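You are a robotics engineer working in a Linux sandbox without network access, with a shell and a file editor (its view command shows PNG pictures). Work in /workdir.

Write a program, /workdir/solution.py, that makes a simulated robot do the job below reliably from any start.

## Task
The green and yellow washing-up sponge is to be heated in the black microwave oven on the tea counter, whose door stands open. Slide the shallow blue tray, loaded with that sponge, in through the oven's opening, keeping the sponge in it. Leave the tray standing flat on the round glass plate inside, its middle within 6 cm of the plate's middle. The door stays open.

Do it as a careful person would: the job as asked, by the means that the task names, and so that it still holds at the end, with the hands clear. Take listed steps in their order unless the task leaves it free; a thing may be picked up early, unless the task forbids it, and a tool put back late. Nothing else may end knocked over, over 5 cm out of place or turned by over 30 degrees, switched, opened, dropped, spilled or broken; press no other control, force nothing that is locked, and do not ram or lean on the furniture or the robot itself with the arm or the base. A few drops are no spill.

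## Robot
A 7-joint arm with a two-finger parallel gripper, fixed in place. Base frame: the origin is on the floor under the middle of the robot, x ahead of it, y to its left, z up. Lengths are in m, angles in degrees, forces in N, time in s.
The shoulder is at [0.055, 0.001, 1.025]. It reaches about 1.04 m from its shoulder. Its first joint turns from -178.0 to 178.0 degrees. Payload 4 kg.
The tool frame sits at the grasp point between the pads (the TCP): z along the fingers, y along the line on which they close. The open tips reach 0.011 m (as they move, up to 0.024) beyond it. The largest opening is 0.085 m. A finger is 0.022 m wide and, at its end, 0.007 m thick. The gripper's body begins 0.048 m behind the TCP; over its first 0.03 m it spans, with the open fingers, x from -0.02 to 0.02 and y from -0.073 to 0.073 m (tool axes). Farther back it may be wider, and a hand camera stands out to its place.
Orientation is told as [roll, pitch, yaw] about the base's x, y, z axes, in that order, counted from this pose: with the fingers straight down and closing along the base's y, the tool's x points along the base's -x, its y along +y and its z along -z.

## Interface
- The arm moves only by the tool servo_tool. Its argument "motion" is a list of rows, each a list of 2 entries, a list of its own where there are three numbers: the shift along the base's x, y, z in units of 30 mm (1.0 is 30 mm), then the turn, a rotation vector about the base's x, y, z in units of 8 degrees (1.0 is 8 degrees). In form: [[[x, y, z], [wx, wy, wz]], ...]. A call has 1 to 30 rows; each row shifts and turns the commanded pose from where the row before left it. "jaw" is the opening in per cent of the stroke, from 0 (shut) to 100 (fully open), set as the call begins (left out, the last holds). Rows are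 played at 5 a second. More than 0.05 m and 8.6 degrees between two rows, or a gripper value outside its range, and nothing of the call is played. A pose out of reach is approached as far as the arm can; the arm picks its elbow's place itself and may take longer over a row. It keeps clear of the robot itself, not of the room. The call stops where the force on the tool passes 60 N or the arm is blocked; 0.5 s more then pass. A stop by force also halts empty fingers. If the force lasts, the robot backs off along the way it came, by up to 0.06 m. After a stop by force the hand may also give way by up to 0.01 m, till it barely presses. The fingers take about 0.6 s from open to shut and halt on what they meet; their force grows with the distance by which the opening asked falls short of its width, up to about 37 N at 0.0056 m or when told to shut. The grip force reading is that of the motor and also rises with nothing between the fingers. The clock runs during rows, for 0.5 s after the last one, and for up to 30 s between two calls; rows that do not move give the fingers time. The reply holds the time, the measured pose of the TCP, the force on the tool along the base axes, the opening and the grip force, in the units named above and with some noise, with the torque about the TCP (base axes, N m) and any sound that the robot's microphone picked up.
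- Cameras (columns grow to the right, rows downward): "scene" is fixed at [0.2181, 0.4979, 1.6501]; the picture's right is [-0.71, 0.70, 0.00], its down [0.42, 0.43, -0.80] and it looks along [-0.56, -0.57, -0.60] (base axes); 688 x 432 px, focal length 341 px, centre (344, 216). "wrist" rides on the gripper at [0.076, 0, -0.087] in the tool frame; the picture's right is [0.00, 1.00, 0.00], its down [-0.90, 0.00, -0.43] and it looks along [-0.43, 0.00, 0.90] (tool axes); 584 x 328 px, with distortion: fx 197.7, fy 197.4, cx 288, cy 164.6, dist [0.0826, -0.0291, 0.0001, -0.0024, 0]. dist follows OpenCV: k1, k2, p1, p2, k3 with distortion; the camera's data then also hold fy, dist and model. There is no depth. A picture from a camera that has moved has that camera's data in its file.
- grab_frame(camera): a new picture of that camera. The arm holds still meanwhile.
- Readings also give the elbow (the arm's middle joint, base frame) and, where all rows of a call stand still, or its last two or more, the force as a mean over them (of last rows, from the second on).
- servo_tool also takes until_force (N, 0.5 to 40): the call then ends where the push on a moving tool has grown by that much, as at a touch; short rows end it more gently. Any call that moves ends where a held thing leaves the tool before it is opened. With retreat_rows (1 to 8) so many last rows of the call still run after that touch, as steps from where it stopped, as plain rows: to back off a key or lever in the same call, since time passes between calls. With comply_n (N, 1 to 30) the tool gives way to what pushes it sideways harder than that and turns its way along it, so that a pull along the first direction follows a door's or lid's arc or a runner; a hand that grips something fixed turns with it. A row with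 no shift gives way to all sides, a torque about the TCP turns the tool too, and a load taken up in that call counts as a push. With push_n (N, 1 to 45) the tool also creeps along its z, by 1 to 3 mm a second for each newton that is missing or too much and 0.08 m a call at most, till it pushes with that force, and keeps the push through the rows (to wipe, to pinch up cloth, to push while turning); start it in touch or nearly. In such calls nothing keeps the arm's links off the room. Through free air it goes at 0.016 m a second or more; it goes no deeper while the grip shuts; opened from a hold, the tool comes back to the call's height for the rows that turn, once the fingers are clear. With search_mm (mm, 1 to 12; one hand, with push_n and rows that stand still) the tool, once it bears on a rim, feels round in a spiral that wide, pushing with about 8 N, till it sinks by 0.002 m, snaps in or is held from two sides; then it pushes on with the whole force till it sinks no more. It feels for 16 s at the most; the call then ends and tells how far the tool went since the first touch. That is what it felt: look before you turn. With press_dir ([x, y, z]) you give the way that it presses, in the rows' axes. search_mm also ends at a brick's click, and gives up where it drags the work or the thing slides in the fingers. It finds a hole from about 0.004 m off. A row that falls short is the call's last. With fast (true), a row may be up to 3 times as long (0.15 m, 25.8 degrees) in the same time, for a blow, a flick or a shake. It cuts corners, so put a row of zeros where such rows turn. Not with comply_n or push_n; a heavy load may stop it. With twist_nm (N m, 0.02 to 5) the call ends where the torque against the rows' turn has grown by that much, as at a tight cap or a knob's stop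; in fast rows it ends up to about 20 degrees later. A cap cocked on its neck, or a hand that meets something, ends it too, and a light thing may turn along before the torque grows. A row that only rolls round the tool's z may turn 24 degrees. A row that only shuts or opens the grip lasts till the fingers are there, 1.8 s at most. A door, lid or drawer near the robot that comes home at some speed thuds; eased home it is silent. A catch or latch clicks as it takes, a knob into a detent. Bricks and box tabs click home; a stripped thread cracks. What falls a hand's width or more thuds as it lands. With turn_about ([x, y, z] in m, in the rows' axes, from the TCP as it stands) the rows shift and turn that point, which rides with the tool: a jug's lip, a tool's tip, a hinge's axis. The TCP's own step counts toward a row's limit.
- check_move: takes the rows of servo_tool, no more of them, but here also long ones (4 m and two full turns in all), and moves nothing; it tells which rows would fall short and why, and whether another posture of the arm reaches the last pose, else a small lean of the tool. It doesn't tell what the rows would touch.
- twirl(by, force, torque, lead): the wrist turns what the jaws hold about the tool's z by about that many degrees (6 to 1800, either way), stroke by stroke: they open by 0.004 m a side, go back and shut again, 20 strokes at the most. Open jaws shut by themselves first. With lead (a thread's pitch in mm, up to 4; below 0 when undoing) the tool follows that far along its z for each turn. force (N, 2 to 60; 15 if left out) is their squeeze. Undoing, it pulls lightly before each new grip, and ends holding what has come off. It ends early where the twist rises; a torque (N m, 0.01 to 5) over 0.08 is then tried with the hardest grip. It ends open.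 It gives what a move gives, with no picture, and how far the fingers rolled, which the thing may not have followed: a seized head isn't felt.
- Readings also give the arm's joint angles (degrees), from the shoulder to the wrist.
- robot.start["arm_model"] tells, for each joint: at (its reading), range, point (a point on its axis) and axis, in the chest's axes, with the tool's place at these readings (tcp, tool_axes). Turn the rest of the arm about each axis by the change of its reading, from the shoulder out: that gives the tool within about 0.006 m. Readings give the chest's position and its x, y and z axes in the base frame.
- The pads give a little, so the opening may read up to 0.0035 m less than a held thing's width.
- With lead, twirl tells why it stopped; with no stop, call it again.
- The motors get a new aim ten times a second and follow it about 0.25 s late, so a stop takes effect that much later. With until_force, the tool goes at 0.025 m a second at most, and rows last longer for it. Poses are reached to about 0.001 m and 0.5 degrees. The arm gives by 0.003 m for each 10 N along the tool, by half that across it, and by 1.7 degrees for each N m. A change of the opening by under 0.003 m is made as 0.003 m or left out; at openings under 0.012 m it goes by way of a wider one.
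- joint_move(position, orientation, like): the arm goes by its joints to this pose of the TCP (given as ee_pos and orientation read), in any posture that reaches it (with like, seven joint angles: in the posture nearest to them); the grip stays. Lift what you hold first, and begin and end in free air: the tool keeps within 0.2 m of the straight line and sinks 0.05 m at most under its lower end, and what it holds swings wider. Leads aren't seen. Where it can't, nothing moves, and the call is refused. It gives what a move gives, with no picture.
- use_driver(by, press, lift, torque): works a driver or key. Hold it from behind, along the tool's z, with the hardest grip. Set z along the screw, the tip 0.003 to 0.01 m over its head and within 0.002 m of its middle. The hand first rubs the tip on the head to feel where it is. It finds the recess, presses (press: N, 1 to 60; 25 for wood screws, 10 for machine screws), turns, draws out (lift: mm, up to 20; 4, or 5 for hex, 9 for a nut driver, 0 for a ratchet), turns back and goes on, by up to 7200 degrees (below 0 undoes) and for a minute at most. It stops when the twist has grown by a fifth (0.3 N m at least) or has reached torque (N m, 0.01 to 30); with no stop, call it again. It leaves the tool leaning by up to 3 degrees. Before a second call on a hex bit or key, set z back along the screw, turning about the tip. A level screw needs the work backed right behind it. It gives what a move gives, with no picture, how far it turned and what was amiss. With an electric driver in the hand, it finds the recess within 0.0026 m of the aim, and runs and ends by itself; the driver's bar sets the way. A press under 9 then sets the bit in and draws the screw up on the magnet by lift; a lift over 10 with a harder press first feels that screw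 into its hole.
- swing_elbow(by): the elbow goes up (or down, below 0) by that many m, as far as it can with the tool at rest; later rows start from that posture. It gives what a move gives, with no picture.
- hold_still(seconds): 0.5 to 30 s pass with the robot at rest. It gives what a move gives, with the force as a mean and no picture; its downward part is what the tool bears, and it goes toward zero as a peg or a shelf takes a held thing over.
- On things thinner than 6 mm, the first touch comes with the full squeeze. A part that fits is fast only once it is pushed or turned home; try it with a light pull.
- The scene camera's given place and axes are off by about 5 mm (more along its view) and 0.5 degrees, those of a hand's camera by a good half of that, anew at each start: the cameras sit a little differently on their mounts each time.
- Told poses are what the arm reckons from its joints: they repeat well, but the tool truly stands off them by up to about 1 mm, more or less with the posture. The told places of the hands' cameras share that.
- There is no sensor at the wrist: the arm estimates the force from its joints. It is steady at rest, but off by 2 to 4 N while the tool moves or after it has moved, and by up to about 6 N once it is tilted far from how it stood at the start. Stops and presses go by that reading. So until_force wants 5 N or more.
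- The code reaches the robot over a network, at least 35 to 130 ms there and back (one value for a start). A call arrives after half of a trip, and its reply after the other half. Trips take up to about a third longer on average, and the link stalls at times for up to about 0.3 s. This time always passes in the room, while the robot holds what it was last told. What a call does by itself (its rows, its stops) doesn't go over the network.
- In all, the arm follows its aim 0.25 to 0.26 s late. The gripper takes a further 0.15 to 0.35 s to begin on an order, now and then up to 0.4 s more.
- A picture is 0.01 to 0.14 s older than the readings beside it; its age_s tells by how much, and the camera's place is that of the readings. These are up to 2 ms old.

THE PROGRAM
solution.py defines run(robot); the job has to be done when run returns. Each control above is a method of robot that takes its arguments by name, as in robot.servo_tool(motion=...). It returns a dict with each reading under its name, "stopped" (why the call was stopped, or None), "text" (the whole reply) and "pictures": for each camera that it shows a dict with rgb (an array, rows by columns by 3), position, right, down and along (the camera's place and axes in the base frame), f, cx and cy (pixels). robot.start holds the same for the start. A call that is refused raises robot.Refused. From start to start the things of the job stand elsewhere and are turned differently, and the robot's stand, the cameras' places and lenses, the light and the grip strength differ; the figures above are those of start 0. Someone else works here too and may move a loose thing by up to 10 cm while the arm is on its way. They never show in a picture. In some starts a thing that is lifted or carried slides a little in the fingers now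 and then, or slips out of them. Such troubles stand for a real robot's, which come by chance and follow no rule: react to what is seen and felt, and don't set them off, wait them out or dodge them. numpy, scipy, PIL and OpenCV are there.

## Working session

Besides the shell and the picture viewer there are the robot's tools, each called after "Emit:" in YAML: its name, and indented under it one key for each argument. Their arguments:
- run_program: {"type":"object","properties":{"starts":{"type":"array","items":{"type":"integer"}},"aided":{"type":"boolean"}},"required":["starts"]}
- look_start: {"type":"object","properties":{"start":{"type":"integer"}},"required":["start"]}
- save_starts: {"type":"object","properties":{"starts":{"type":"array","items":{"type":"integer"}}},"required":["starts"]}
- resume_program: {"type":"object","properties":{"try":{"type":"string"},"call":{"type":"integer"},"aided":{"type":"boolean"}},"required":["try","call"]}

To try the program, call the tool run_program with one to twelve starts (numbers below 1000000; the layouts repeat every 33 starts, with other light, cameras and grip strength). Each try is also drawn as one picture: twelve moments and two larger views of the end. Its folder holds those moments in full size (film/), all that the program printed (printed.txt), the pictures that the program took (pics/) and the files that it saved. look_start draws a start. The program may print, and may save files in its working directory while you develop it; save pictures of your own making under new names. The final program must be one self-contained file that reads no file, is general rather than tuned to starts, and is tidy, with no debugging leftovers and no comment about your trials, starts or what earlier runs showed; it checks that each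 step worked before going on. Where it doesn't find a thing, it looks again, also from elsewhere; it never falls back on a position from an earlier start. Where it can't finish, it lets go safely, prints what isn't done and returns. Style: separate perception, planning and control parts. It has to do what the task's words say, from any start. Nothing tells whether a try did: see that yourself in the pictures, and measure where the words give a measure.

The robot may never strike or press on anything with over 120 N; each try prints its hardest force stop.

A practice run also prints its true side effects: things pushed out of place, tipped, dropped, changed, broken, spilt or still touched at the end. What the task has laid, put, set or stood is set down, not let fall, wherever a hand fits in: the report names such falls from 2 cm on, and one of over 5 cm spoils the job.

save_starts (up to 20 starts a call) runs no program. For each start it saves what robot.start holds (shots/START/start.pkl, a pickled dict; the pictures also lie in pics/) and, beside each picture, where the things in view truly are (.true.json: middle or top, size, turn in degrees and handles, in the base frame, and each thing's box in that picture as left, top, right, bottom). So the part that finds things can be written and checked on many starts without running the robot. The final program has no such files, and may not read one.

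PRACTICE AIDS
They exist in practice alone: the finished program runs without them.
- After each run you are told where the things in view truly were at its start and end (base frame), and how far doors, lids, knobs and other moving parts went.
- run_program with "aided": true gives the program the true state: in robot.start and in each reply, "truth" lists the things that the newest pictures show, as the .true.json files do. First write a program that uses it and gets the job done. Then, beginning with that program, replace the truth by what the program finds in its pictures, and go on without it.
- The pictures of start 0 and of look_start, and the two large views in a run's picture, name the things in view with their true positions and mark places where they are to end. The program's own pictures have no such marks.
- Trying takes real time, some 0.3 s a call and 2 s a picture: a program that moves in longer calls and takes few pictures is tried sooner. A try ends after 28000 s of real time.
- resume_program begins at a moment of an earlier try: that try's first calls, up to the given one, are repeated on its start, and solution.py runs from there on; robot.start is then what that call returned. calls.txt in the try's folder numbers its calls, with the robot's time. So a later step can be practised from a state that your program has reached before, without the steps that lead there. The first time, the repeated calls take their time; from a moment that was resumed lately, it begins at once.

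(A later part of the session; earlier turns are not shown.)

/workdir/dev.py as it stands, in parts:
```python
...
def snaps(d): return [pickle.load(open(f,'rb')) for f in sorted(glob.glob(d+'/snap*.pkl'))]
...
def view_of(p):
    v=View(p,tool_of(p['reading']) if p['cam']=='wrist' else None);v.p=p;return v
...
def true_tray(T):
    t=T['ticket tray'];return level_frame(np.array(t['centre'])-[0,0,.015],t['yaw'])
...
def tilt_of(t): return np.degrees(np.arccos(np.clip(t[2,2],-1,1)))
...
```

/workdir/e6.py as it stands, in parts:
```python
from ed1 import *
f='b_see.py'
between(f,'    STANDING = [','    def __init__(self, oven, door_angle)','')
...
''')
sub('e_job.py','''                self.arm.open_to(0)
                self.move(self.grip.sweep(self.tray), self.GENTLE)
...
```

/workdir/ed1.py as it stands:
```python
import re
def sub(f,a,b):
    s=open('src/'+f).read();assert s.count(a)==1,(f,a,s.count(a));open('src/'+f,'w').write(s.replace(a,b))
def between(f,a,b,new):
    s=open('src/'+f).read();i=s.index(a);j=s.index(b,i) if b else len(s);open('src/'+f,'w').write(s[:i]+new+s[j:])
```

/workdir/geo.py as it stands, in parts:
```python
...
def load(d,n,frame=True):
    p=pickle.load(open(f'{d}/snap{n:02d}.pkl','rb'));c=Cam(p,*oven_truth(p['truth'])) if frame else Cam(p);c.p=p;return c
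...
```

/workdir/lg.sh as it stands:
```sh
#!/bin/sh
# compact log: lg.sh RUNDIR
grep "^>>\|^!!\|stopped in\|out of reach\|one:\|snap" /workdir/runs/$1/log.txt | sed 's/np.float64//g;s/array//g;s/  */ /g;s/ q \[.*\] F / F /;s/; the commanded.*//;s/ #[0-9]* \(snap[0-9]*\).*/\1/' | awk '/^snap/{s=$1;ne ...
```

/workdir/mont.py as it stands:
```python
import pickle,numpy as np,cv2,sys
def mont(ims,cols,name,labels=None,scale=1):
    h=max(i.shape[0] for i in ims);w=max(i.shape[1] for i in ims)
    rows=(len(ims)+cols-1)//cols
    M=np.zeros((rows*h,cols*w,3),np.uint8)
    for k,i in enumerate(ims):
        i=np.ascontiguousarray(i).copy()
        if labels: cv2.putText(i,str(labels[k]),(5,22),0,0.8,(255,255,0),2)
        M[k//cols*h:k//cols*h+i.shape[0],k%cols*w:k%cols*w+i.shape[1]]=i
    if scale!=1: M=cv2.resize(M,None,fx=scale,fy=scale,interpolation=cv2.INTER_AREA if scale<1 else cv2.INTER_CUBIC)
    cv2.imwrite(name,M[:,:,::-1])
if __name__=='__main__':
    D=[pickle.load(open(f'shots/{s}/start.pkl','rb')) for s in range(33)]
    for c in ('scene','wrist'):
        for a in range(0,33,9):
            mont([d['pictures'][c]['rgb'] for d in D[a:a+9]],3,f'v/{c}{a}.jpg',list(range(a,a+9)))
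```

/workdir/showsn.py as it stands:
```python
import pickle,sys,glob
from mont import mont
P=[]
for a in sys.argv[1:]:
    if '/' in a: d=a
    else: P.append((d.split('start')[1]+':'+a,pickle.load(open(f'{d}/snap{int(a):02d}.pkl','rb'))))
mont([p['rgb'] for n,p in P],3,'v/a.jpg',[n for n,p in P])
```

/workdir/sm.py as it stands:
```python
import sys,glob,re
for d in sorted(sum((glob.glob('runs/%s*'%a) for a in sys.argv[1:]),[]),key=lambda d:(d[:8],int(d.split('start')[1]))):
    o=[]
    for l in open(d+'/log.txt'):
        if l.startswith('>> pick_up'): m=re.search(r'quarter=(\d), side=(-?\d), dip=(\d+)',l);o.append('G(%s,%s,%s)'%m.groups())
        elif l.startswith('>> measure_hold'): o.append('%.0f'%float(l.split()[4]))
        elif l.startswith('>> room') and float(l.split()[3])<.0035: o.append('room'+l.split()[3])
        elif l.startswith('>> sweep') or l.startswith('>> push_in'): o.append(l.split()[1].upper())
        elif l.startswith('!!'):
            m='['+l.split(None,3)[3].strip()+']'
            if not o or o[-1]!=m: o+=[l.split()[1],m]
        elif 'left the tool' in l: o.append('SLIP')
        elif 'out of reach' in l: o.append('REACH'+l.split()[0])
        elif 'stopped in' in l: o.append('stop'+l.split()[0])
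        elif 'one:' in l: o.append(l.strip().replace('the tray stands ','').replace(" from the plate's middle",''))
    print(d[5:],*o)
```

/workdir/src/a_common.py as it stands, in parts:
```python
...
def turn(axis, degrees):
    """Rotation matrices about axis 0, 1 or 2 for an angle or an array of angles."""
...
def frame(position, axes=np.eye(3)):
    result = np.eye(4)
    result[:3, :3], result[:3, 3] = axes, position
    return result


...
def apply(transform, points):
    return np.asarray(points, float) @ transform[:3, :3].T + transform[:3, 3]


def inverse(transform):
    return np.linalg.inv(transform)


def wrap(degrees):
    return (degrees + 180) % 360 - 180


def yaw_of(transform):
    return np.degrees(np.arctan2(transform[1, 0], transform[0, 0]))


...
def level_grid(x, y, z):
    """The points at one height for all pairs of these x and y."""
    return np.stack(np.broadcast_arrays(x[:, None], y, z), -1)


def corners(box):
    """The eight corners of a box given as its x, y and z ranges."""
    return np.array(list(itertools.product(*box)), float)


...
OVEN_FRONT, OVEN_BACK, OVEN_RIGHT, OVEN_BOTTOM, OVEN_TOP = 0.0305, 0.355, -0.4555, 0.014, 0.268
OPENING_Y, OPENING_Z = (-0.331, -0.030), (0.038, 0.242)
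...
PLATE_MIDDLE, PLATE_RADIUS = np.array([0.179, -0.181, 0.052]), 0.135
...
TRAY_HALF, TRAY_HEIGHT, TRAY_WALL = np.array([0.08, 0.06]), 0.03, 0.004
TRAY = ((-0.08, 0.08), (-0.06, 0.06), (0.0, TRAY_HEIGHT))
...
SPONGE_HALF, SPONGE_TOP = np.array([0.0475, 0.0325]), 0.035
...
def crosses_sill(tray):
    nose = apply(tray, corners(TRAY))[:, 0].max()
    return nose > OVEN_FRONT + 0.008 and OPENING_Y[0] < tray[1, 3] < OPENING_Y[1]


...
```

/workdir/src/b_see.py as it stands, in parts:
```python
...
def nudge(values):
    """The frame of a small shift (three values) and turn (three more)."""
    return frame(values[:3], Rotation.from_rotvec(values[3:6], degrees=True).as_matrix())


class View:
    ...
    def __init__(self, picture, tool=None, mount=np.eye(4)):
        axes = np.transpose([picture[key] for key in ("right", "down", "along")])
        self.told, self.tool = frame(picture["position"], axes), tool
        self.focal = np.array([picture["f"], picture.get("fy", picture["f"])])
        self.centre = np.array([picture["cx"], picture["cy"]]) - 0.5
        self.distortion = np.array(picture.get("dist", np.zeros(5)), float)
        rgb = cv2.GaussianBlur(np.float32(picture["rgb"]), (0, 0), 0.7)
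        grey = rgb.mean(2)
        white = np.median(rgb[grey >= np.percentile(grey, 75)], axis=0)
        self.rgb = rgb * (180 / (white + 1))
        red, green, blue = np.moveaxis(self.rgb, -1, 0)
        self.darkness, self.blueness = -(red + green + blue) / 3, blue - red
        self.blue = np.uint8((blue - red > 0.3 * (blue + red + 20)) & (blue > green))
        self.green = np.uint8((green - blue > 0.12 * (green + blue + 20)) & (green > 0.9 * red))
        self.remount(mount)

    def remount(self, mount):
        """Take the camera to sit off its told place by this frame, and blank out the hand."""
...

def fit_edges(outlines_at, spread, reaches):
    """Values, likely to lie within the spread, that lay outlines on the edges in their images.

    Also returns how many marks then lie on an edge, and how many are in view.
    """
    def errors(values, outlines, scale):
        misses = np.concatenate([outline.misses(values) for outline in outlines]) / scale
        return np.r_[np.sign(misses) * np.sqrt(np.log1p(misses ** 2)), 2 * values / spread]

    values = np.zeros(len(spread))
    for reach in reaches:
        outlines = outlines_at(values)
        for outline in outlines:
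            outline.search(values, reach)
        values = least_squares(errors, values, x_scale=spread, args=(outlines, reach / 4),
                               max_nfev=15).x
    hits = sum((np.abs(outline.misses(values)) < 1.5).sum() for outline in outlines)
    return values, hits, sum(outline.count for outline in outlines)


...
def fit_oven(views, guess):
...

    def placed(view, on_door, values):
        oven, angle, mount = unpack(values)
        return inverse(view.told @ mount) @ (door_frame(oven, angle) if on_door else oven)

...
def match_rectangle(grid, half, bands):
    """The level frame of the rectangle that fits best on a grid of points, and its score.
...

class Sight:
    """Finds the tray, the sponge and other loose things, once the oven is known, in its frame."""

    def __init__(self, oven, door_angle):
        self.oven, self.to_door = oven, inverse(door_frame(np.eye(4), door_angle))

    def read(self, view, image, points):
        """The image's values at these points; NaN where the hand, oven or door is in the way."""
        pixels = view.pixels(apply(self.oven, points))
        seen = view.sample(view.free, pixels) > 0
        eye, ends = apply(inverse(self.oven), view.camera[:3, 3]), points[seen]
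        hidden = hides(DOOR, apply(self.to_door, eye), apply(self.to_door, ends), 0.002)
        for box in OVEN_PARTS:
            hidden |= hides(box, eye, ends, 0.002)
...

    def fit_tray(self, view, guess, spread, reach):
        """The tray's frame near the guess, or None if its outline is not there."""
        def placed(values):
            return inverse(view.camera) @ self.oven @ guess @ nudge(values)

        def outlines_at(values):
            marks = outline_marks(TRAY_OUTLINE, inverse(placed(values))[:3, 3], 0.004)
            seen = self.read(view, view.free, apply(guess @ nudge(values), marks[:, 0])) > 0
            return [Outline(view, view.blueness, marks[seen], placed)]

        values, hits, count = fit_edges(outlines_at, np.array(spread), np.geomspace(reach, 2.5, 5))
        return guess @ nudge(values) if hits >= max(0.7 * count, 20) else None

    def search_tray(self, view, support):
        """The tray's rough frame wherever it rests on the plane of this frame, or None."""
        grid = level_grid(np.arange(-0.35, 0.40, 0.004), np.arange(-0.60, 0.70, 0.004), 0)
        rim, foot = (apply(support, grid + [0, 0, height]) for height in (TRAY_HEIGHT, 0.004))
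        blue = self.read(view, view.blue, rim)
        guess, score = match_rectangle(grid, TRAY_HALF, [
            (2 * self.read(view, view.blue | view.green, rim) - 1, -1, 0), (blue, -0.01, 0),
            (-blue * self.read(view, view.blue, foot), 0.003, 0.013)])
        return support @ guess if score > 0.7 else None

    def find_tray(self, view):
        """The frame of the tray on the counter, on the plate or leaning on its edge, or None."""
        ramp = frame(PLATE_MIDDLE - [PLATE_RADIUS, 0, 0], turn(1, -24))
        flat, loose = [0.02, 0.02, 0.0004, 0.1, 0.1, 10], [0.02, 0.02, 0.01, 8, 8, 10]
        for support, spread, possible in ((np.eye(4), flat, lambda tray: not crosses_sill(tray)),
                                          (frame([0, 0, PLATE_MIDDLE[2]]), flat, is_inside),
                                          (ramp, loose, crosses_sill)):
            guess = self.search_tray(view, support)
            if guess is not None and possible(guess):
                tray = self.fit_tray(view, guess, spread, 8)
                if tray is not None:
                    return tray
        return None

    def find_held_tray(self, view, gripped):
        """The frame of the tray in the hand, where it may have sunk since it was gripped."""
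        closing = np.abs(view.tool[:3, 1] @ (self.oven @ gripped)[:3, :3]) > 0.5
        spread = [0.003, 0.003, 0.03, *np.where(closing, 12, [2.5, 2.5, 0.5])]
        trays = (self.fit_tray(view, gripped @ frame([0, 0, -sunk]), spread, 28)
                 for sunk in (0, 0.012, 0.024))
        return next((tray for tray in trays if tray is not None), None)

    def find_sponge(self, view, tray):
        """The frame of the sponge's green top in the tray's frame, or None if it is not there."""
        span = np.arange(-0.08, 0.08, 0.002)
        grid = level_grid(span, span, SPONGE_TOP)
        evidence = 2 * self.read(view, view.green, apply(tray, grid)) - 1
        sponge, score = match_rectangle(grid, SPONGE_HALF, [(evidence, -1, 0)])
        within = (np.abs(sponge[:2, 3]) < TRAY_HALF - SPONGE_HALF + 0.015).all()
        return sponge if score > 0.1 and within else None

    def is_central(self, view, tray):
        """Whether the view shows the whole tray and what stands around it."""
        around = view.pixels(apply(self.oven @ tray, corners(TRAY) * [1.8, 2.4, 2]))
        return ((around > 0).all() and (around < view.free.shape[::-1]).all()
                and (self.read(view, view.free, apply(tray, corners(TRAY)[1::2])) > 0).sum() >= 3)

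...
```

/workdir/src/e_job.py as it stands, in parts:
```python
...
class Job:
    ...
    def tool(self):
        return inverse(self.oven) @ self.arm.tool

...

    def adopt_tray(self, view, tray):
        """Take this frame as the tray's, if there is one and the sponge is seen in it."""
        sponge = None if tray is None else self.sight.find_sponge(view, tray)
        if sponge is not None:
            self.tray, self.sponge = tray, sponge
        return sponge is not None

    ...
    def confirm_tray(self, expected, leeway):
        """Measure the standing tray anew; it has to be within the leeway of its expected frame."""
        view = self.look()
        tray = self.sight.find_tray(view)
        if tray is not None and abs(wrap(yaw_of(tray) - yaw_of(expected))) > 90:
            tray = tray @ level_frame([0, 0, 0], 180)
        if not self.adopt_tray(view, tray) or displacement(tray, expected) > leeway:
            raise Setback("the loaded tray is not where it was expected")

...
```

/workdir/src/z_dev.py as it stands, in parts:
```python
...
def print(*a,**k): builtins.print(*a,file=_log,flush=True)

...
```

```bash
cd /workdir && ./lg.sh 014_start40 200; ls runs/014_start40/snap* | wc -l; python showsn.py runs/014_start40 8 9 10 11 12 13
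```

```text
 find_tray at [-0.0075 -0.1922 0.0303] yaw 8.5 tilt 21.0 ERR [ 1.1 3.4 -0.2] -0.8 true tilt 22 sp [-26. 8.] 0 [-28. 3. 18.]
 room 0.0268
snap08 confirm_tray at [-0.0049 -0.1864 0.0281] yaw 8.0 tilt 23.0 ERR [-0.6 -3.1 3.2] -1.3 true tilt 22 sp [-16. -18.] -90 [-30. -4. 23.]
 sweep 
  #21 servo 30 t 192.7 [0.5069, 0.328, 0.9742] F [-0.7, 1.1, -0.1] w 0.0 23.1 ([0.463, 0.37, 0.944], 69.0, 22) stopped in row 25: the force on the tool changed by as much as was asked
 !! pick_up Setback the sponge lies in the fingers' way
 let_go 
 find_tray at [-0.0197 -0.1694 0.0242] yaw 15.9 tilt 19.6 ERR [3.9 5.7 5.2] -1.4 true tilt 21 sp [-24. 8.] 0 [-25. 5. 24.]
 room 0.0186
snap14 !! confirm_tray Setback the loaded tray is not where it was expected
 !! pick_up Setback the loaded tray is not where it was expected
 let_go 
 find_tray at [-0.0194 -0.1699 0.0245] yaw 16.2 tilt 19.6 ERR [3.6 6.3 5. ] -1.2 true tilt 21 sp [-24. 8.] 0 [-25. 5. 24.]
 room 0.0191
snap20 !! confirm_tray Setback the loaded tray is not where it was expected
 !! pick_up Setback the loaded tray is not where it was expected
 let_go 
 find_tray at [-0.0205 -0.1649 0.0317] yaw 17.3 tilt 19.3 ERR [ 0.8 0.1 -1.6] -0.1 true tilt 21 sp [-26. -2.] 0 [-28. -0. 17.]
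 room 0.0326
snap27 confirm_tray at [-0.0188 -0.1616 0.0283] yaw 15.8 tilt 23.1 ERR [ 0.7 -3. 2.4] -1.5 true tilt 21 sp [-14. -18.] -90 [-28. -4. 23.]
 sweep 
snap28 confirm_tray at [-0.021 -0.1603 0.0278] yaw 14.3 tilt 23.6 ERR [ 0.5 -2.4 2.1] -2.0 true tilt 21 sp [-28. -2.] 3 [-27. -2. 23.]
snap29 measure_hold slide 1.2 [-0.5 2. -0. ] at [-0.0172 -0.1648 0.0659] yaw 17.1 tilt 17.8 ERR [-0.5 -0.9 0.7] -0.3 true tilt 18
 pick_up Grip(quarter=0, side=-1, dip=29.0, along=(-0.028000000000000004))
 room 0.0206
snap30 measure_hold slide 1.6 [-0.3 2.3 0.1] at [-0.0626 -0.1803 0.1489] yaw 0.1 tilt 2.3 ERR [-1.6 0.2 0.7] -0.2 true tilt 2
snap31 measure_hold slide 0.8 [-0.8 2.1 -0.1] at [ 0.0701 -0.1811 0.0776] yaw 0.1 tilt 0.9 ERR [-0. -0.6 1.1] -0.2 true tilt 1
 room 0.0091
 room 0.008
 room 0.006
 room 0.004
 room 0.0091
snap32 measure_hold slide 0.4 [-0.8 2.2 0.1] at [ 0.1576 -0.1814 0.0635] yaw 0.2 tilt 0.5 ERR [-0.7 -0.4 1.2] -0.1 true tilt 0
snap33 confirm_tray at [ 0.1551 -0.1786 0.0518] yaw -1.7 tilt 0.1 ERR [-0. -0.7 0.9] -0.0 true tilt 0 sp [-30. -6.] -3 [-27. -4. 21.]
 Done: the tray stands 2.4 cm from the plate's middle.
34
```

View /workdir/v/a.jpg

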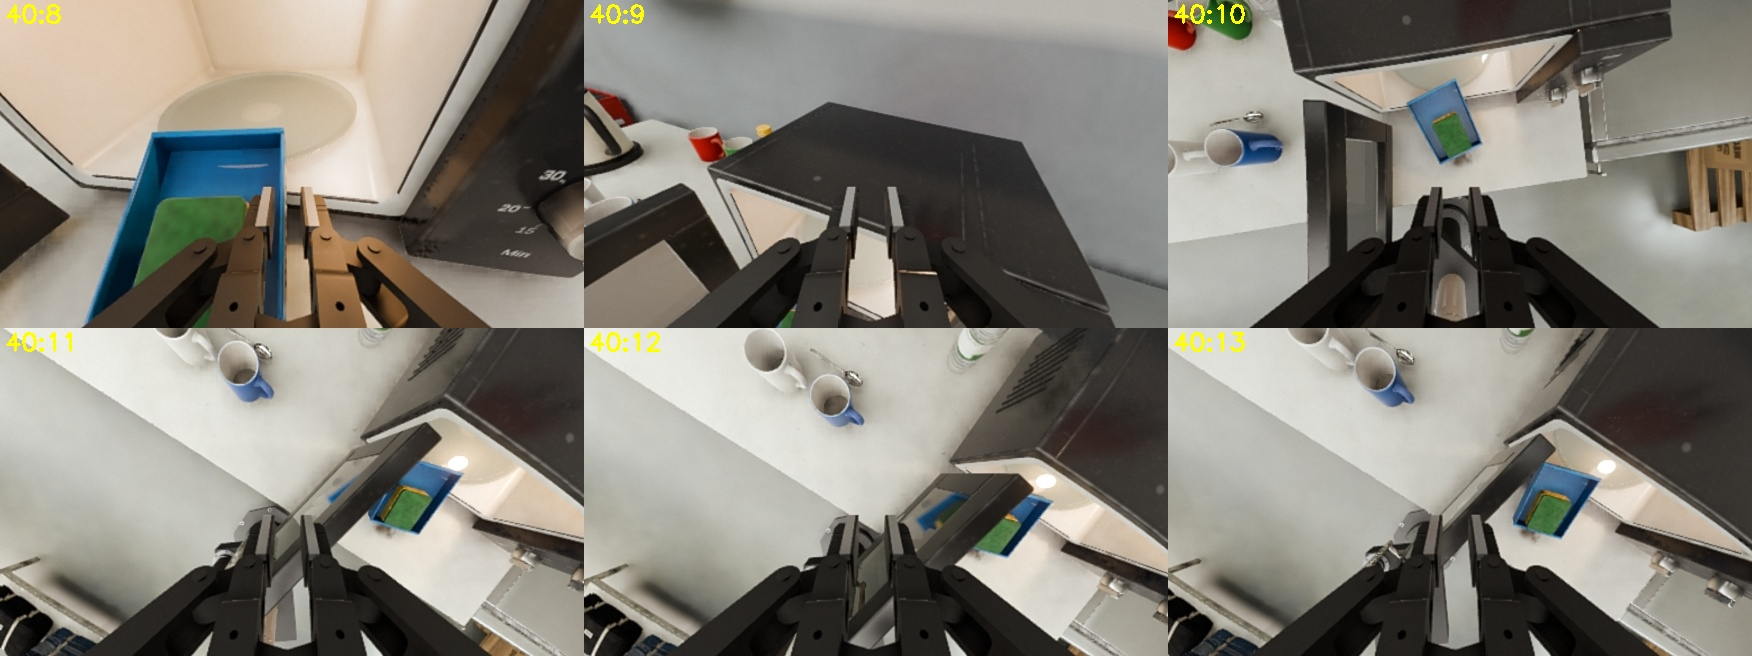

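```bash
cd /workdir && cat q9.py; python - <<'E'
from ed1 import *
sub('b_see.py','''def fit_edges(outlines_at, spread, reaches):
    """Values, likely to lie within the spread, that lay outlines on the edges in their images.

    Also returns how many marks then lie on an edge, and how many are in view.
    """
    def errors(values, outlines, scale):
        misses = np.concatenate([outline.misses(values) for outline in outlines]) / scale
        return np.r_[np.sign(misses) * np.sqrt(np.log1p(misses ** 2)), 2 * values / spread]
''','''def fit_edges(outlines_at, spread, reaches, gaps_at=lambda values: ()):
    """Values, likely to lie within the spread, that lay outlines on edges and close the gaps.

    Also returns how many marks then lie on an edge, and how many are in view.
    """
    def errors(values, outlines, scale):
        misses = np.concatenate([outline.misses(values) for outline in outlines]) / scale
        return np.r_[np.sign(misses) * np.sqrt(np.log1p(misses ** 2)), 2 * values / spread,
                     np.divide(gaps_at(values), 0.0005)]
''')
between('b_see.py','    def fit_tray(self','        def placed','''    def fit_tray(self, view, guess, spread, reach, gaps=lambda tray: ()):
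        """The tray's frame near the guess, or None if its outline is not there."""
''')
sub('b_see.py','''        values, hits, count = fit_edges(outlines_at, np.array(spread), np.geomspace(reach, 2.5, 5))
''','''        values, hits, count = fit_edges(outlines_at, np.array(spread), np.geomspace(reach, 2.5, 5),
                                        lambda values: gaps(guess @ nudge(values)))
''')
between('b_see.py','        ramp = frame(PLATE','    def find_held_tray','''        flat = partial(self.fit_tray, spread=[0.02, 0.02, 0.0004, 0.1, 0.1, 10], reach=8)
        aslant = partial(flat, spread=[0.02, 0.02, 0.02, 10, 10, 10], gaps=leaning_gaps)
        for support, fit, possible in (
                (np.eye(4), flat, lambda tray: not crosses_sill(tray)),
                (frame([0, 0, PLATE_MIDDLE[2]]), flat, is_inside),
                (frame(PLATE_MIDDLE - [PLATE_RADIUS, 0, 0], turn(1, -24)), aslant, crosses_sill)):
            guess = self.search_tray(view, support)
            tray = fit(view, guess) if guess is not None and possible(guess) else None
            if tray is not None:
                return tray
        return None

''')
sub('b_see.py','class Sight:','''def leaning_gaps(tray):
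    """How far a leaning tray is over the counter, and over the edge of the plate or the sill."""
    rim = PLATE_MIDDLE - turn(2, np.arange(-60, 61, 3.0))[..., 0] * PLATE_RADIUS
    sill = level_grid(np.array([OVEN_FRONT]), np.linspace(*OPENING_Y, 60), OPENING_Z[0])[0]
    points = apply(inverse(tray), np.r_[rim, sill])
    beside = np.maximum(np.abs(points[:, :2]) - TRAY_HALF, 0).sum(1)
    return apply(tray, corners(TRAY))[:, 2].min(), (2 * beside - points[:, 2]).min()


class Sight:''')
sub('b_see.py','if score > 0.7 else None','if score > 0.5 else None')
between('b_see.py','        sponge, score = match_rectangle(grid, SPONGE','    def is_central','''        evidence[(np.abs(grid[..., :2]) > TRAY_HALF).any(-1)] = -1
        sponge, score = match_rectangle(grid, SPONGE_HALF, [(evidence, -1, 0)])
        return sponge if score > 0.1 else None

''')
sub('b_see.py','span = np.arange(-0.08, 0.08, 0.002)','span = np.arange(-0.11, 0.11, 0.002)')
E
cat > q13.py <<'E'
from dev import *
import re
from multiprocessing import Pool
cv2.setNumThreads(1)
def work(d):
    oven,ang,mount=pickle.load(open(d+'/fit.pkl','rb'));S=Sight(oven,ang);out=[]
    for n,p in enumerate(snaps(d)):
        if p['cam']!='wrist' or p['reading']['gripper_width']<0.01 or 'ticket tray' not in p['truth']: continue
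        v=view_of(p);v.remount(mount);f=S.find_tray(v);t=p['truth']['ticket tray']
        cen=S.is_central(v,inverse(oven)@true_tray(p['truth']))
        low=p['reading']['ee_pos'][2]<1.1
        if f is None: out.append((d[5:],n,cen,low,None));continue
        e=(apply(inverse(oven@f),t['centre'])-[0,0,.015])*1000
        s=S.find_sponge(v,f);ts=p['truth'].get('counter sponge')
        se=None if s is None else (np.zeros(2) if ts is None else (apply(inverse(oven@f),ts['centre'])[:2]-s[:2,3])*1000)
        out.append((d[5:],n,cen,low,e,wrap(2*(yaw_of(oven@f)-t['yaw']))/2,tilt_of(f),t['tilt'],se,None if s is None else yaw_of(s)))
    return out
if __name__=='__main__':
    np.set_printoptions(precision=1)
    D=[d for a in sys.argv[1:] for d in sorted(glob.glob('runs/%s*'%a)) if os.path.exists(d+'/fit.pkl')]
    R=sum(Pool(2).map(work,D),[]);print(len(R),sum(r[4] is not None for r in R))
    for r in R:
        if r[4] is None:
            if r[2] or r[3]: print('MISS',*r)
        elif r[7]>3 or np.abs(r[4]).max()>(3 if r[3] else 6) or abs(r[5])>3 or r[6]>2 or r[8] is None or np.abs(r[8]).max()>8: print(*r[:5],'%.1f %.1f'%r[5:7],*r[7:])
E
OMP_NUM_THREADS=1 timeout 570 python q13.py 014 010
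```

```text
from dev import *
F=pickle.load(open('fits.pkl','rb'));E=[]
_m=match_rectangle
def match_rectangle(*a):
    r=_m(*a);SC.append(r[1]);return (r[0],9) if len(a[2])>1 else r
Sight.search_tray.__globals__['match_rectangle']=match_rectangle
for d in sorted(F)[int(sys.argv[1])::2]:
    o,a,m=F[d];sg=Sight(o,a)
    for i,p in enumerate(snaps(d)):
        r=p['reading'];T=p['truth']
        if p['cam']!='wrist' or i<3 or r['gripper_width']<0.01 or 'ticket tray' not in T: continue
        v=View(p,tool_of(r),m);tt=inverse(o)@true_tray(T)
        dist=np.linalg.norm(apply(inverse(o),v.camera[:3,3])-tt[:3,3])
        for h in (0,.052):
            SC=[];tray=sg.search_tray(v,h);right=abs(tt[2,3]-h)<.01
            s=None if tray is None else sg.find_sponge(v,tray)
            err=-1 if tray is None else np.linalg.norm(tray[:3,3]-tt[:3,3])*1000
            E.append((right,dist,SC[0],err,s is not None))
            if (right and dist<0.24 and (SC[0]<0.9 or s is None)) or (s is not None and err>4): print(d[5:],i,h,'dist %.2f'%dist,np.round(SC,2),'err %.0f'%err,s is not None)
pickle.dump(E,open('q9_%s.pkl'%sys.argv[1],'wb'))
126 92
014_start40 3 True False [ 1.   0.6 -1.3] -0.4 21.3 22 [-0.3  2.4] 0.0
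014_start40 4 True False [ 1.4 -0.1 -0.8] 0.2 21.9 22 [-3.8 -2. ] 0.0
014_start40 5 True False [ 1.4 -0.  -0.8] 0.1 21.9 22 [-3.8 -1.9] 0.0
014_start40 6 False False [ 3.7  0.2 -1. ] 0.5 22.3 22 [-1.5 -1.4] 0.0
014_start40 7 True False [ 2.2 -0.4 -0.9] -0.1 21.9 22 [-3.  -2.4] 0.0
014_start40 8 False True [ 0.3 -0.4  0.8] -0.2 22.0 22 [1.1 1.5] 0.0
MISS 014_start40 10 True False None
014_start40 11 True False [ 2.9 -0.4 -0.3] 0.1 21.6 21 [-2.1 -4.7] 0.0
014_start40 12 False False [ 3.4  0.5 -0.9] 1.2 22.2 21 [-3.5 -1.2] 0.0
014_start40 13 True False [ 3.4 17.  29.6] -13.1 0.0 21 [1.4 6.1] 0.0
014_start40 14 False True [-0.6 -2.7  0.5] -1.7 19.0 21 None None
014_start40 17 True False [ 2.6  0.1 -0.2] 0.0 21.2 21 [-2.4 -4.4] 0.0
014_start40 18 False False [ 4.3  0.4 -1.2] 1.7 22.3 21 [-4.6 -3.1] 0.0
014_start40 19 True False [ 3.1 18.4 29.6] -14.6 0.0 21 [1.3 6.9] 0.0
014_start40 20 False True [-0.4 -2.7  0.5] -1.9 18.9 21 None None
014_start40 22 True False [ 0.6  0.6 -0.1] -0.0 19.4 21 [-2.6  1.9] 0.0
014_start40 23 True False [ 4.4 21.  29.7] -16.4 0.0 21 [-1.1  8.6] 0.0
014_start40 24 False False [ 0.9  0.2 -0.2] 0.0 19.7 21 [-2.3 -0.4] 0.0
014_start40 25 False False [ 0.8  0.3 -0.3] -0.1 19.2 21 [-0.4  1.6] 0.0
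014_start40 26 False False [ 0.5  0.2 -0. ] -0.2 19.5 21 [-2.7  1.5] 0.0
014_start40 27 False True [ 0.2 -0.6  0.6] 0.2 21.1 21 [1.2 1. ] 0.0
014_start40 28 False True [-0.7 -0.1  0.5] -0.1 21.2 21 [-12.7  15.5] -90.0
010_start37 3 False False [0.7 0.8 0.2] -0.4 0.0 0 None None
010_start40 18 False True [ 0.1 -1.2 -1.5] 0.1 19.7 20 [ 0.8 -2.6] 6.000000000000001
010_start40 19 True False [-0.5 -2.7 -2.6] 0.7 19.6 20 [-3.8 -4.1] 6.000000000000001
010_start40 20 False False [-0.9 -0.3 -2.5] 0.2 19.5 20 [-2.2  0.1] 6.000000000000001
010_start40 21 False False [ 4.1 -4.6 -3.1] -0.3 19.1 20 None None
010_start40 23 False True [-0.1 -1.  -1.4] 0.2 19.9 20 [ 0.7 -2.4] 6.000000000000001
```

```bash
cd /workdir && cat > q14.py <<'E'
from dev import *
d='runs/014_start40';oven,ang,mount=pickle.load(open(d+'/fit.pkl','rb'));S=Sight(oven,ang)
P=snaps(d);ims=[]
G=Sight.search_tray.__globals__;_m=match_rectangle;_f=fit_edges
def m(*a): r=_m(*a);print(' score %.2f'%r[1],r[0][:2,3],round(yaw_of(r[0])),end='');return r
def f(*a): r=_f(*a);print(' hits',r[1:],end='');return r
G['match_rectangle']=m;G['fit_edges']=f
for n in (10,13,14,28):
    v=view_of(P[n]);v.remount(mount);print(n,end='');t=S.find_tray(v)
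    if t is not None: S.find_sponge(v,t)
    print()
    im=P[n]['rgb'].copy();ims.append(im.copy());im[v.blue>0]=[0,0,255];im[v.green>0]=[0,255,0];im[v.free==0]//=2;ims.append(im)
mont(ims,4,'v/a.jpg')
E
python q14.py
```

```text
10 score 0.36 [0.326 0.268] -30 score 0.28 [0.294 0.224] -27 score 0.17 [-0.066  0.016] 15
13 score 0.93 [-0.05 -0.18] 0 hits (np.int64(80), np.int64(104)) score 0.85 [-0.026  0.004] 0
14 score 0.26 [-0.03  -0.164] -90 score 0.55 [-0.034 -0.152] 12 score 0.56 [-0.066  0.02 ] 12 hits (np.int64(54), np.int64(55)) score 0.00 [-0.028  0.006] -9
28 score 0.66 [-0.006 -0.132] 33 score 0.86 [-0.014 -0.18 ] 33 score 1.07 [-0.066  0.024] 12 hits (np.int64(75), np.int64(75)) score 0.27 [-0.016 -0.014] -90
```

View /workdir/v/a.jpg

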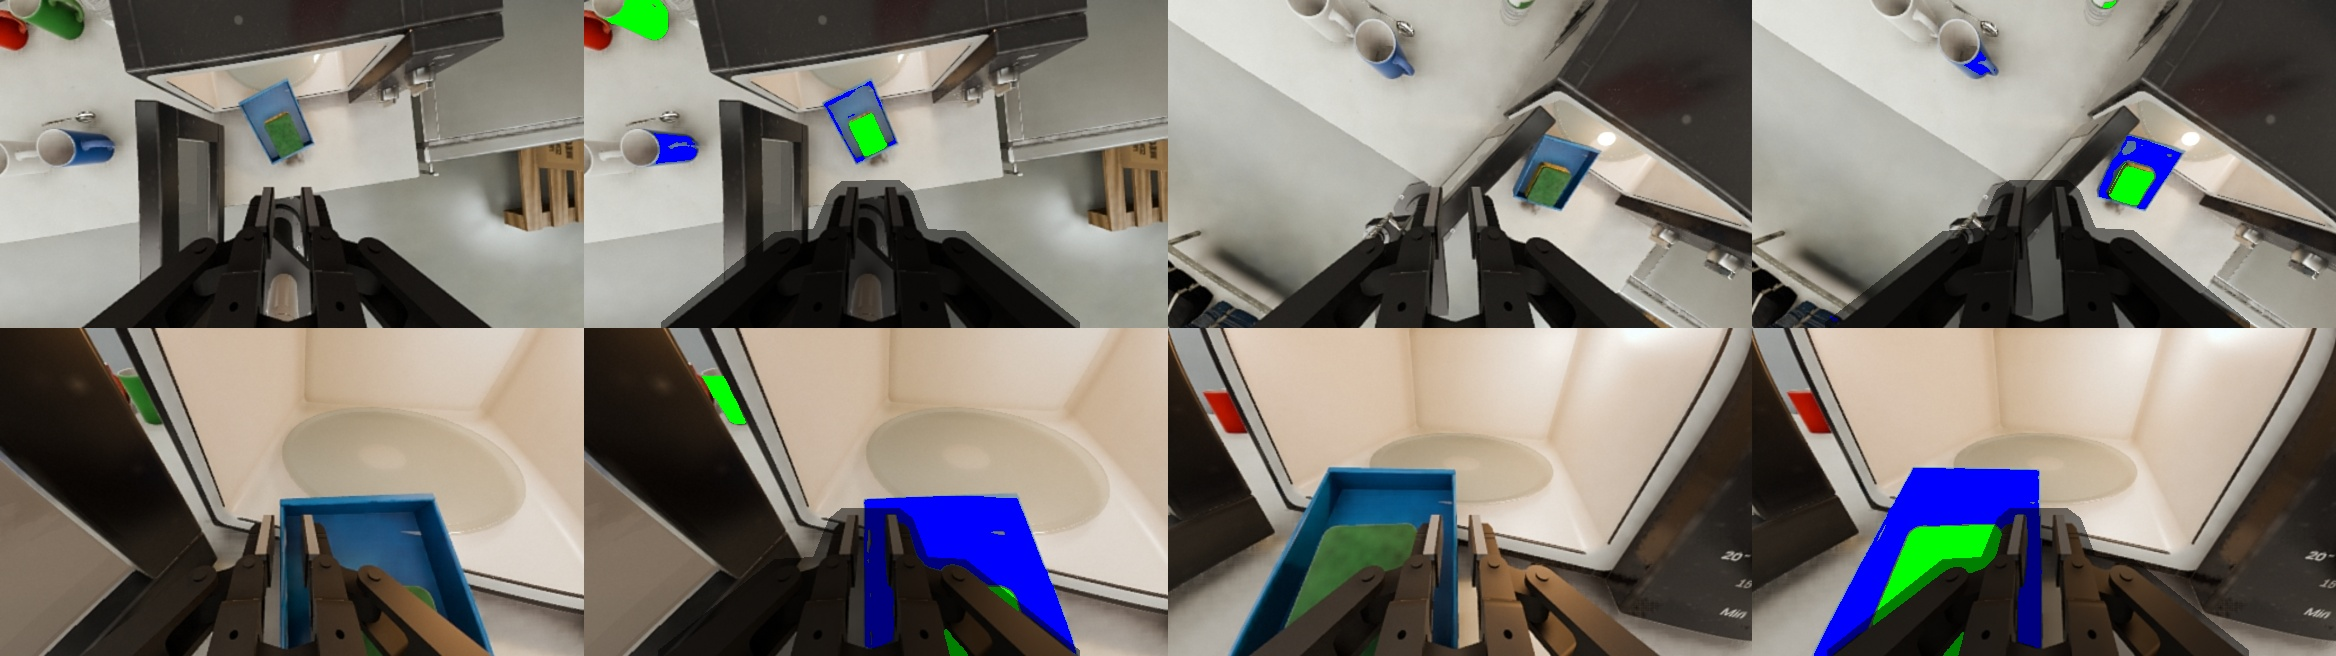

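```bash
cd /workdir && python - <<'E'
from ed1 import *
sub('b_see.py','''        self.blue = np.uint8((blue - red > 0.3 * (blue + red + 20)) & (blue > green))
''','''        self.blue, self.bluish = (np.uint8((blue - red > least * (blue + red + 20)) & (blue > green))
                                  for least in (0.3, 0.12))
''')
sub('b_see.py','view.blue | view.green','view.bluish | view.green')
sub('b_see.py','''        """The tray's frame near the guess, or None if its outline is not there."""''','''        """The tray's frame near the guess, and the share of its outline that is found there."""''')
sub('b_see.py','''        return guess @ nudge(values) if hits >= max(0.7 * count, 20) else None
''','''        return guess @ nudge(values), hits / max(count, 28)
''')
between('b_see.py','        flat = partial(self','    def is_central','''        flat = partial(self.fit_tray, spread=[0.02, 0.02, 0.0004, 0.1, 0.1, 10], reach=8)
        aslant = partial(flat, spread=[0.02, 0.02, 0.02, 10, 10, 10], gaps=leaning_gaps)
        best, needed = None, self.LEAST_SHARE
        for support, fit, possible in (
                (np.eye(4), flat, lambda tray: not crosses_sill(tray)),
                (frame([0, 0, PLATE_MIDDLE[2]]), flat, is_inside),
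                (frame(PLATE_MIDDLE - [PLATE_RADIUS, 0, 0], turn(1, -24)), aslant, crosses_sill)):
            guess = self.search_tray(view, support) if needed < 1 else None
            if guess is not None and possible(guess):
                tray, share = fit(view, guess)
                if share >= needed:
                    best, needed = tray, share + 0.08
        return best

    def find_held_tray(self, view, gripped):
        """The frame of the tray in the hand, where it may have sunk since it was gripped."""
        closing = np.abs(view.tool[:3, 1] @ (self.oven @ gripped)[:3, :3]) > 0.5
        spread = [0.003, 0.003, 0.03, *np.where(closing, 12, [2.5, 2.5, 0.5])]
        fits = (self.fit_tray(view, gripped @ frame([0, 0, -sunk]), spread, 28)
                for sunk in (0, 0.012, 0.024))
        return next((tray for tray, share in fits if share >= self.LEAST_SHARE), None)

    def find_sponge(self, view, tray, last=None):
        """The frame of the sponge's green top in the tray's frame, or None if it is not there.

        Where the view is blocked, its last such frame counts a little.
        """
        span = np.arange(-0.11, 0.11, 0.002)
        grid = level_grid(span, span, SPONGE_TOP)
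        evidence = 2 * self.read(view, view.green, apply(tray, grid)) - 1
        if last is not None:
            covered = (np.abs(apply(inverse(last), grid)[..., :2]) < SPONGE_HALF).all(-1)
            evidence = np.where(np.isnan(evidence), 0.2 * covered, evidence)
        evidence[(np.abs(grid[..., :2]) > TRAY_HALF).any(-1)] = -1
        sponge, score = match_rectangle(grid, SPONGE_HALF, [(evidence, -1, 0)])
        return sponge if score > 0.1 else None

''')
sub('b_see.py','''once the oven is known, in its frame."""

''','''once the oven is known, in its frame."""

    LEAST_SHARE = 0.7  # of the tray's outline that has to be found

''')
between('e_job.py','    def adopt_tray','        if sponge is not None:','''    def adopt_tray(self, view, tray, last_sponge=None):
        """Take this frame as the tray's, if there is one and the sponge is in it."""
        sponge = None if tray is None else self.sight.find_sponge(view, tray, last_sponge)
''')
sub('e_job.py','if not self.adopt_tray(view, tray) or displacement','if not self.adopt_tray(view, tray, self.sponge) or displacement')
E
OMP_NUM_THREADS=1 timeout 570 python q13.py 014 010 009 008 007
```

```text
204 148
014_start40 3 True False [ 1.   0.6 -1.3] -0.4 21.3 22 [-0.3  2.4] 0.0
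014_start40 4 True False [ 1.4 -0.1 -0.8] 0.2 21.9 22 [-3.8 -1.9] 0.0
014_start40 5 True False [ 1.4  0.1 -0.8] 0.1 21.9 22 [-3.8 -1.8] 0.0
014_start40 6 False False [ 3.7  0.2 -1. ] 0.5 22.3 22 [-1.5 -1.4] 0.0
014_start40 7 True False [ 2.2 -0.4 -0.9] -0.1 21.9 22 [-3.  -2.4] 0.0
014_start40 8 False True [ 0.3 -0.4  0.8] -0.2 22.0 22 [1.1 1.5] 0.0
014_start40 10 True False [ 1.5  0.3 -0.4] -0.1 21.1 21 [-3.5 -0.2] 0.0
014_start40 11 True False [ 2.9 -0.4 -0.3] 0.1 21.6 21 [-2.1 -4.7] 0.0
014_start40 12 False False [ 3.4  0.5 -0.9] 1.2 22.2 21 [-3.5 -1.2] 0.0
014_start40 13 True False [ 3.2 -0.5 -0.4] 0.2 21.3 21 [-1.8 -4.9] 0.0
014_start40 14 False True [-0.5 -2.6  0.5] -1.6 19.1 21 None None
014_start40 16 False False [ 0.7  0.2 -0. ] -0.2 19.5 21 [-2.4 -0.5] 0.0
014_start40 17 True False [ 2.6  0.1 -0.2] 0.0 21.2 21 [-2.4 -4.4] 0.0
014_start40 18 False False [ 4.3  0.4 -1.2] 1.7 22.3 21 [-4.6 -3.1] 0.0
014_start40 19 True False [ 3.2 -0.4 -0.4] 0.2 21.3 21 [-1.8 -2.8] 0.0
014_start40 20 False True [-0.3 -2.6  0.5] -1.8 19.0 21 None None
014_start40 22 True False [ 0.6  0.6 -0.1] -0.0 19.4 21 [-2.6  1.9] 0.0
014_start40 23 True False [ 2.1  0.2 -0.2] 0.1 21.4 21 [-2.9 -4.2] 0.0
014_start40 24 False False [ 0.9  0.2 -0.2] 0.0 19.7 21 [-2.3 -0.4] 0.0
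014_start40 25 False False [ 0.8  0.3 -0.3] -0.1 19.2 21 [-0.4  1.6] 0.0
014_start40 26 False False [ 0.5  0.2 -0. ] -0.2 19.5 21 [-2.7  1.5] 0.0
014_start40 27 False True [ 0.2 -0.6  0.6] 0.2 21.1 21 [1.2 1. ] 0.0
014_start40 28 False True [-0.7 -0.1  0.5] -0.1 21.2 21 [-12.7  15.5] -90.0
010_start37 3 False False [0.7 0.8 0.2] -0.4 0.0 0 None None
010_start40 18 False True [ 0.1 -1.2 -1.4] 0.1 19.8 20 [ 0.8 -2.6] 6.000000000000001
010_start40 19 True False [-0.5 -2.7 -2.6] 0.7 19.6 20 [-3.8 -4.1] 6.000000000000001
010_start40 20 False False [-0.9 -0.3 -2.5] 0.2 19.5 20 [-2.2  0.1] 6.000000000000001
010_start40 21 False False [ 4.1 -4.6 -3.1] -0.3 19.1 20 None None
010_start40 23 False True [-0.1 -1.  -1.4] 0.2 19.9 20 [ 0.7 -2.4] 6.000000000000001
009_start34 14 False True [0.4 3.6 0.7] 0.0 0.1 0 [0.6 7.6] 0.0
MISS 009_start41 14 False True None
MISS 009_start41 19 False True None
MISS 009_start41 24 False True None
MISS 009_start41 29 False True None
MISS 009_start41 34 False True None
MISS 009_start41 39 False True None
MISS 009_start41 44 False True None
MISS 009_start41 49 False True None
MISS 009_start41 54 False True None
```

```bash
cd /workdir && grep -n "LEAST_SHARE\|bluish\|last_sponge\|leaning_gaps\|raise_hand" src/[a-e]*.py | cut -c1-150; python sm.py 009 | cut -c1-300; python showsn.py runs/009_start41 13 14 15 runs/009_start34 14 runs/010_start37 3 4
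```

```text
src/b_see.py:69:        self.blue, self.bluish = (np.uint8((blue - red > least * (blue + red + 20)) & (blue > green))
src/b_see.py:278:def leaning_gaps(tray):
src/b_see.py:290:    LEAST_SHARE = 0.7  # of the tray's outline that has to be found
src/b_see.py:326:            (2 * self.read(view, view.bluish | view.green, rim) - 1, -1, 0), (blue, -0.01, 0),
src/b_see.py:333:        aslant = partial(flat, spread=[0.02, 0.02, 0.02, 10, 10, 10], gaps=leaning_gaps)
src/b_see.py:334:        best, needed = None, self.LEAST_SHARE
src/b_see.py:352:        return next((tray for tray, share in fits if share >= self.LEAST_SHARE), None)
src/e_job.py:75:    def raise_hand(self):
src/e_job.py:143:        self.raise_hand()
src/e_job.py:164:    def adopt_tray(self, view, tray, last_sponge=None):
src/e_job.py:166:        sponge = None if tray is None else self.sight.find_sponge(view, tray, last_sponge)
009_start34 -0 G(3,-1,29) 3 7 8 PUSH_IN Done: 1.9 cm.
009_start41 2 G(3,-1,50) 5 stop#27 REACH#38 confirm_tray [the loaded tray is not where it was expected] Not done: the loaded tray is not in place on the oven's plate: the loaded tray is not where it was expected.
009_start43 -1 G(1,1,75) measure_hold [the tray is not seen in the hand as it should be] stop#28 SWEEP -1 G(0,1,29) 3 6 6 PUSH_IN Done: 1.6 cm.
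```

View /workdir/v/a.jpg

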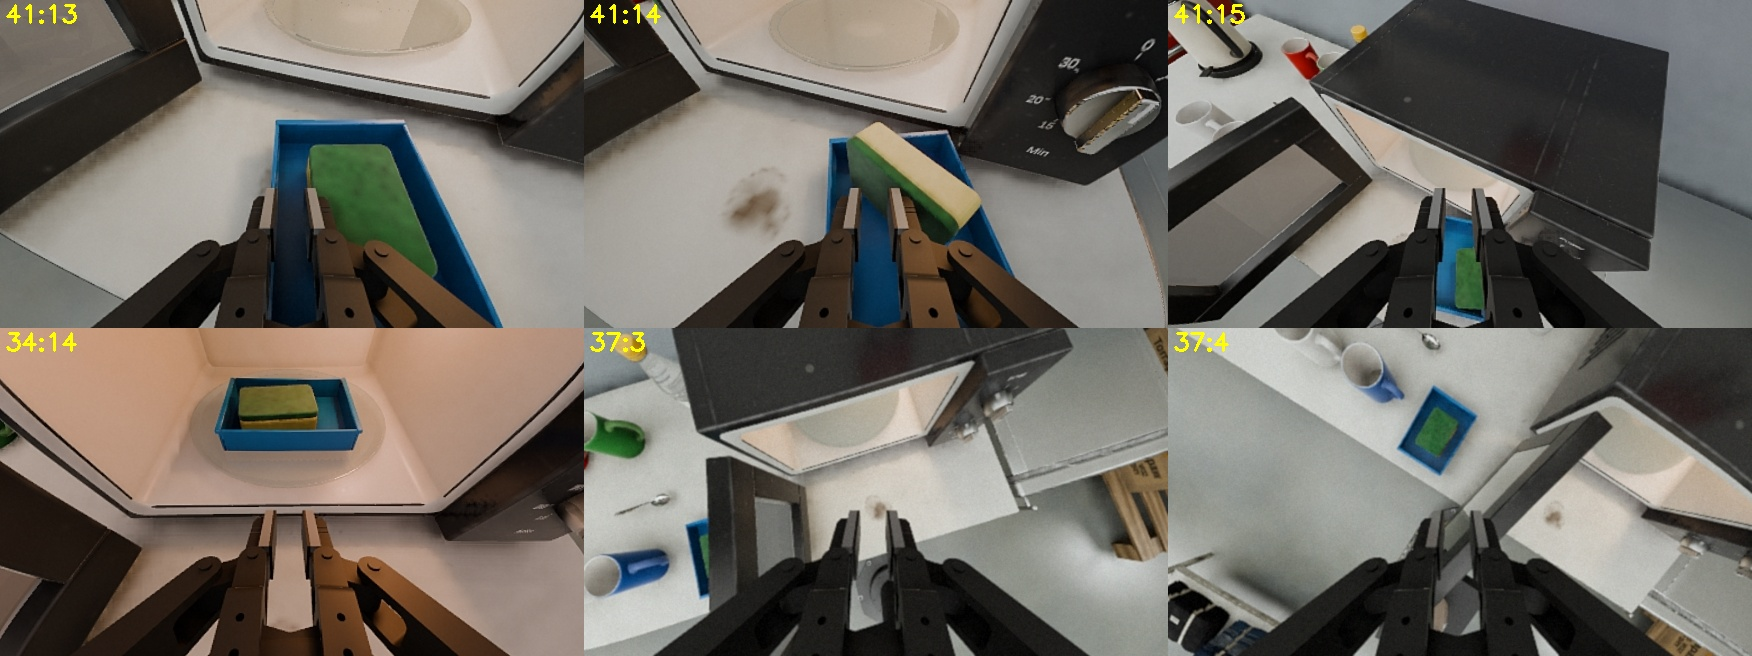

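```bash
cd /workdir && tail -16 runs/009_start41/solution.py; sed -n '/snap13/,/snap14/p' runs/009_start41/log.txt | cut -c1-190
```

```text
    t=job.arm.robot.truth.get('ticket tray');s='at %s yaw %.1f tilt %.1f'%(f[:3,3],yaw_of(f),tilt_of(f))
    if t: s+=' ERR %s %.1f true tilt %s'%(((apply(inverse(job.oven@f),t['centre'])-[0,0,.015])*1000).round(1),wrap(2*(yaw_of(job.oven@f)-t['yaw']))/2,t['tilt'])
    return s
def _sp(j):
    t=j.arm.robot.truth.get('counter sponge')
    return ' sp %s %.0f %s'%((j.sponge[:2,3]*1000).round(),yaw_of(j.sponge),(apply(inverse(j.oven@j.tray),t['centre'])*1000).round() if t else '')
_wrap(Job,'adopt_oven',lambda j,r,a:(r,r and (j.oven[:3,3],round(yaw_of(j.oven),2),j.mount[:3,3],'plate',apply(j.oven,PLATE_MIDDLE),pickle.dump((j.oven,yaw_of(j.sight.to_door),j.mount),open('fit.pkl','wb')))))
_wrap(Job,'find_tray',lambda j,r,a:_err(j,j.tray)+_sp(j))
_wrap(Job,'confirm_tray',lambda j,r,a:_err(j,j.tray)+_sp(j))
_wrap(Job,'measure_hold',lambda j,r,a:'slide %.1f %s %s'%(r*1000,Rotation.from_matrix((inverse(j.grip.held)@j.held)[:3,:3]).as_rotvec(degrees=True).round(1),_err(j,j.tool@j.held)))
_wrap(Job,'pick_up',lambda j,r,a:j.grip)
_wrap(Job,'room',lambda j,r,a:round(r,4))
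_wrap(Grip,'sweep')
for _n in 'descend carry slide_in set_down let_go push_in face'.split(): _wrap(Job,_n)
_cl=[]
_wrap(Sight,'clutter',lambda j,r,a:(_cl.append(0),np.save('clutter%d.npy'%len(_cl),r),len(r))[2])
  #40 snap13 wrist ([-0.015, -0.487, 0.915], -74.0, 0)
>> confirm_tray 1.9s at [-0.1085 -0.2293 -0.0002] yaw 20.0 tilt 0.0 ERR [-0.8  0.   0.1] -0.0 true tilt 0 sp [-2.  0.] 0 [-0. -2. 20.]
  #41 servo 30 t 102.3 [-0.0806, -0.4767, 0.9322] q [-170, 43, -49, 132, 57, -27, 4] F [0.5, -3.3, 4.6] w 0.0167 0.1 ([-0.101, -0.505, 0.915], -69.0, 0)  
  #42 servo 2 t 103.3 [-0.0796, -0.478, 0.9299] q [-168, 42, -48, 132, 56, -27, 5] F [-2.0, -4.7, 6.6] w 0.0164 0.0 ([-0.103, -0.507, 0.915], -69.0, 0)  
  #43 servo 4 t 105.0 [-0.0788, -0.477, 0.9281] q [-168, 43, -48, 132, 56, -27, 5] F [-1.3, -3.6, 1.4] w 0.0 26.9 ([-0.106, -0.51, 0.915], -67.0, 0)  
  #44 servo 4 t 106.8 [-0.0788, -0.477, 0.9282] q [-168, 43, -48, 132, 56, -27, 5] F [-1.1, -3.8, 2.0] w 0.0167 0.1 ([-0.098, -0.507, 0.915], -69.0, 0)  
  #45 servo 11 t 109.5 [-0.0819, -0.4781, 0.9674] q [-176, 40, -58, 130, 63, -20, -5] F [-1.4, -3.7, 1.3] w 0.0167 0.3 ([-0.099, -0.507, 0.915], -69.0, 0)  
>> set_down 11.4s 
  #46 snap14 wrist ([-0.099, -0.507, 0.915], -69.0, 0)
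```

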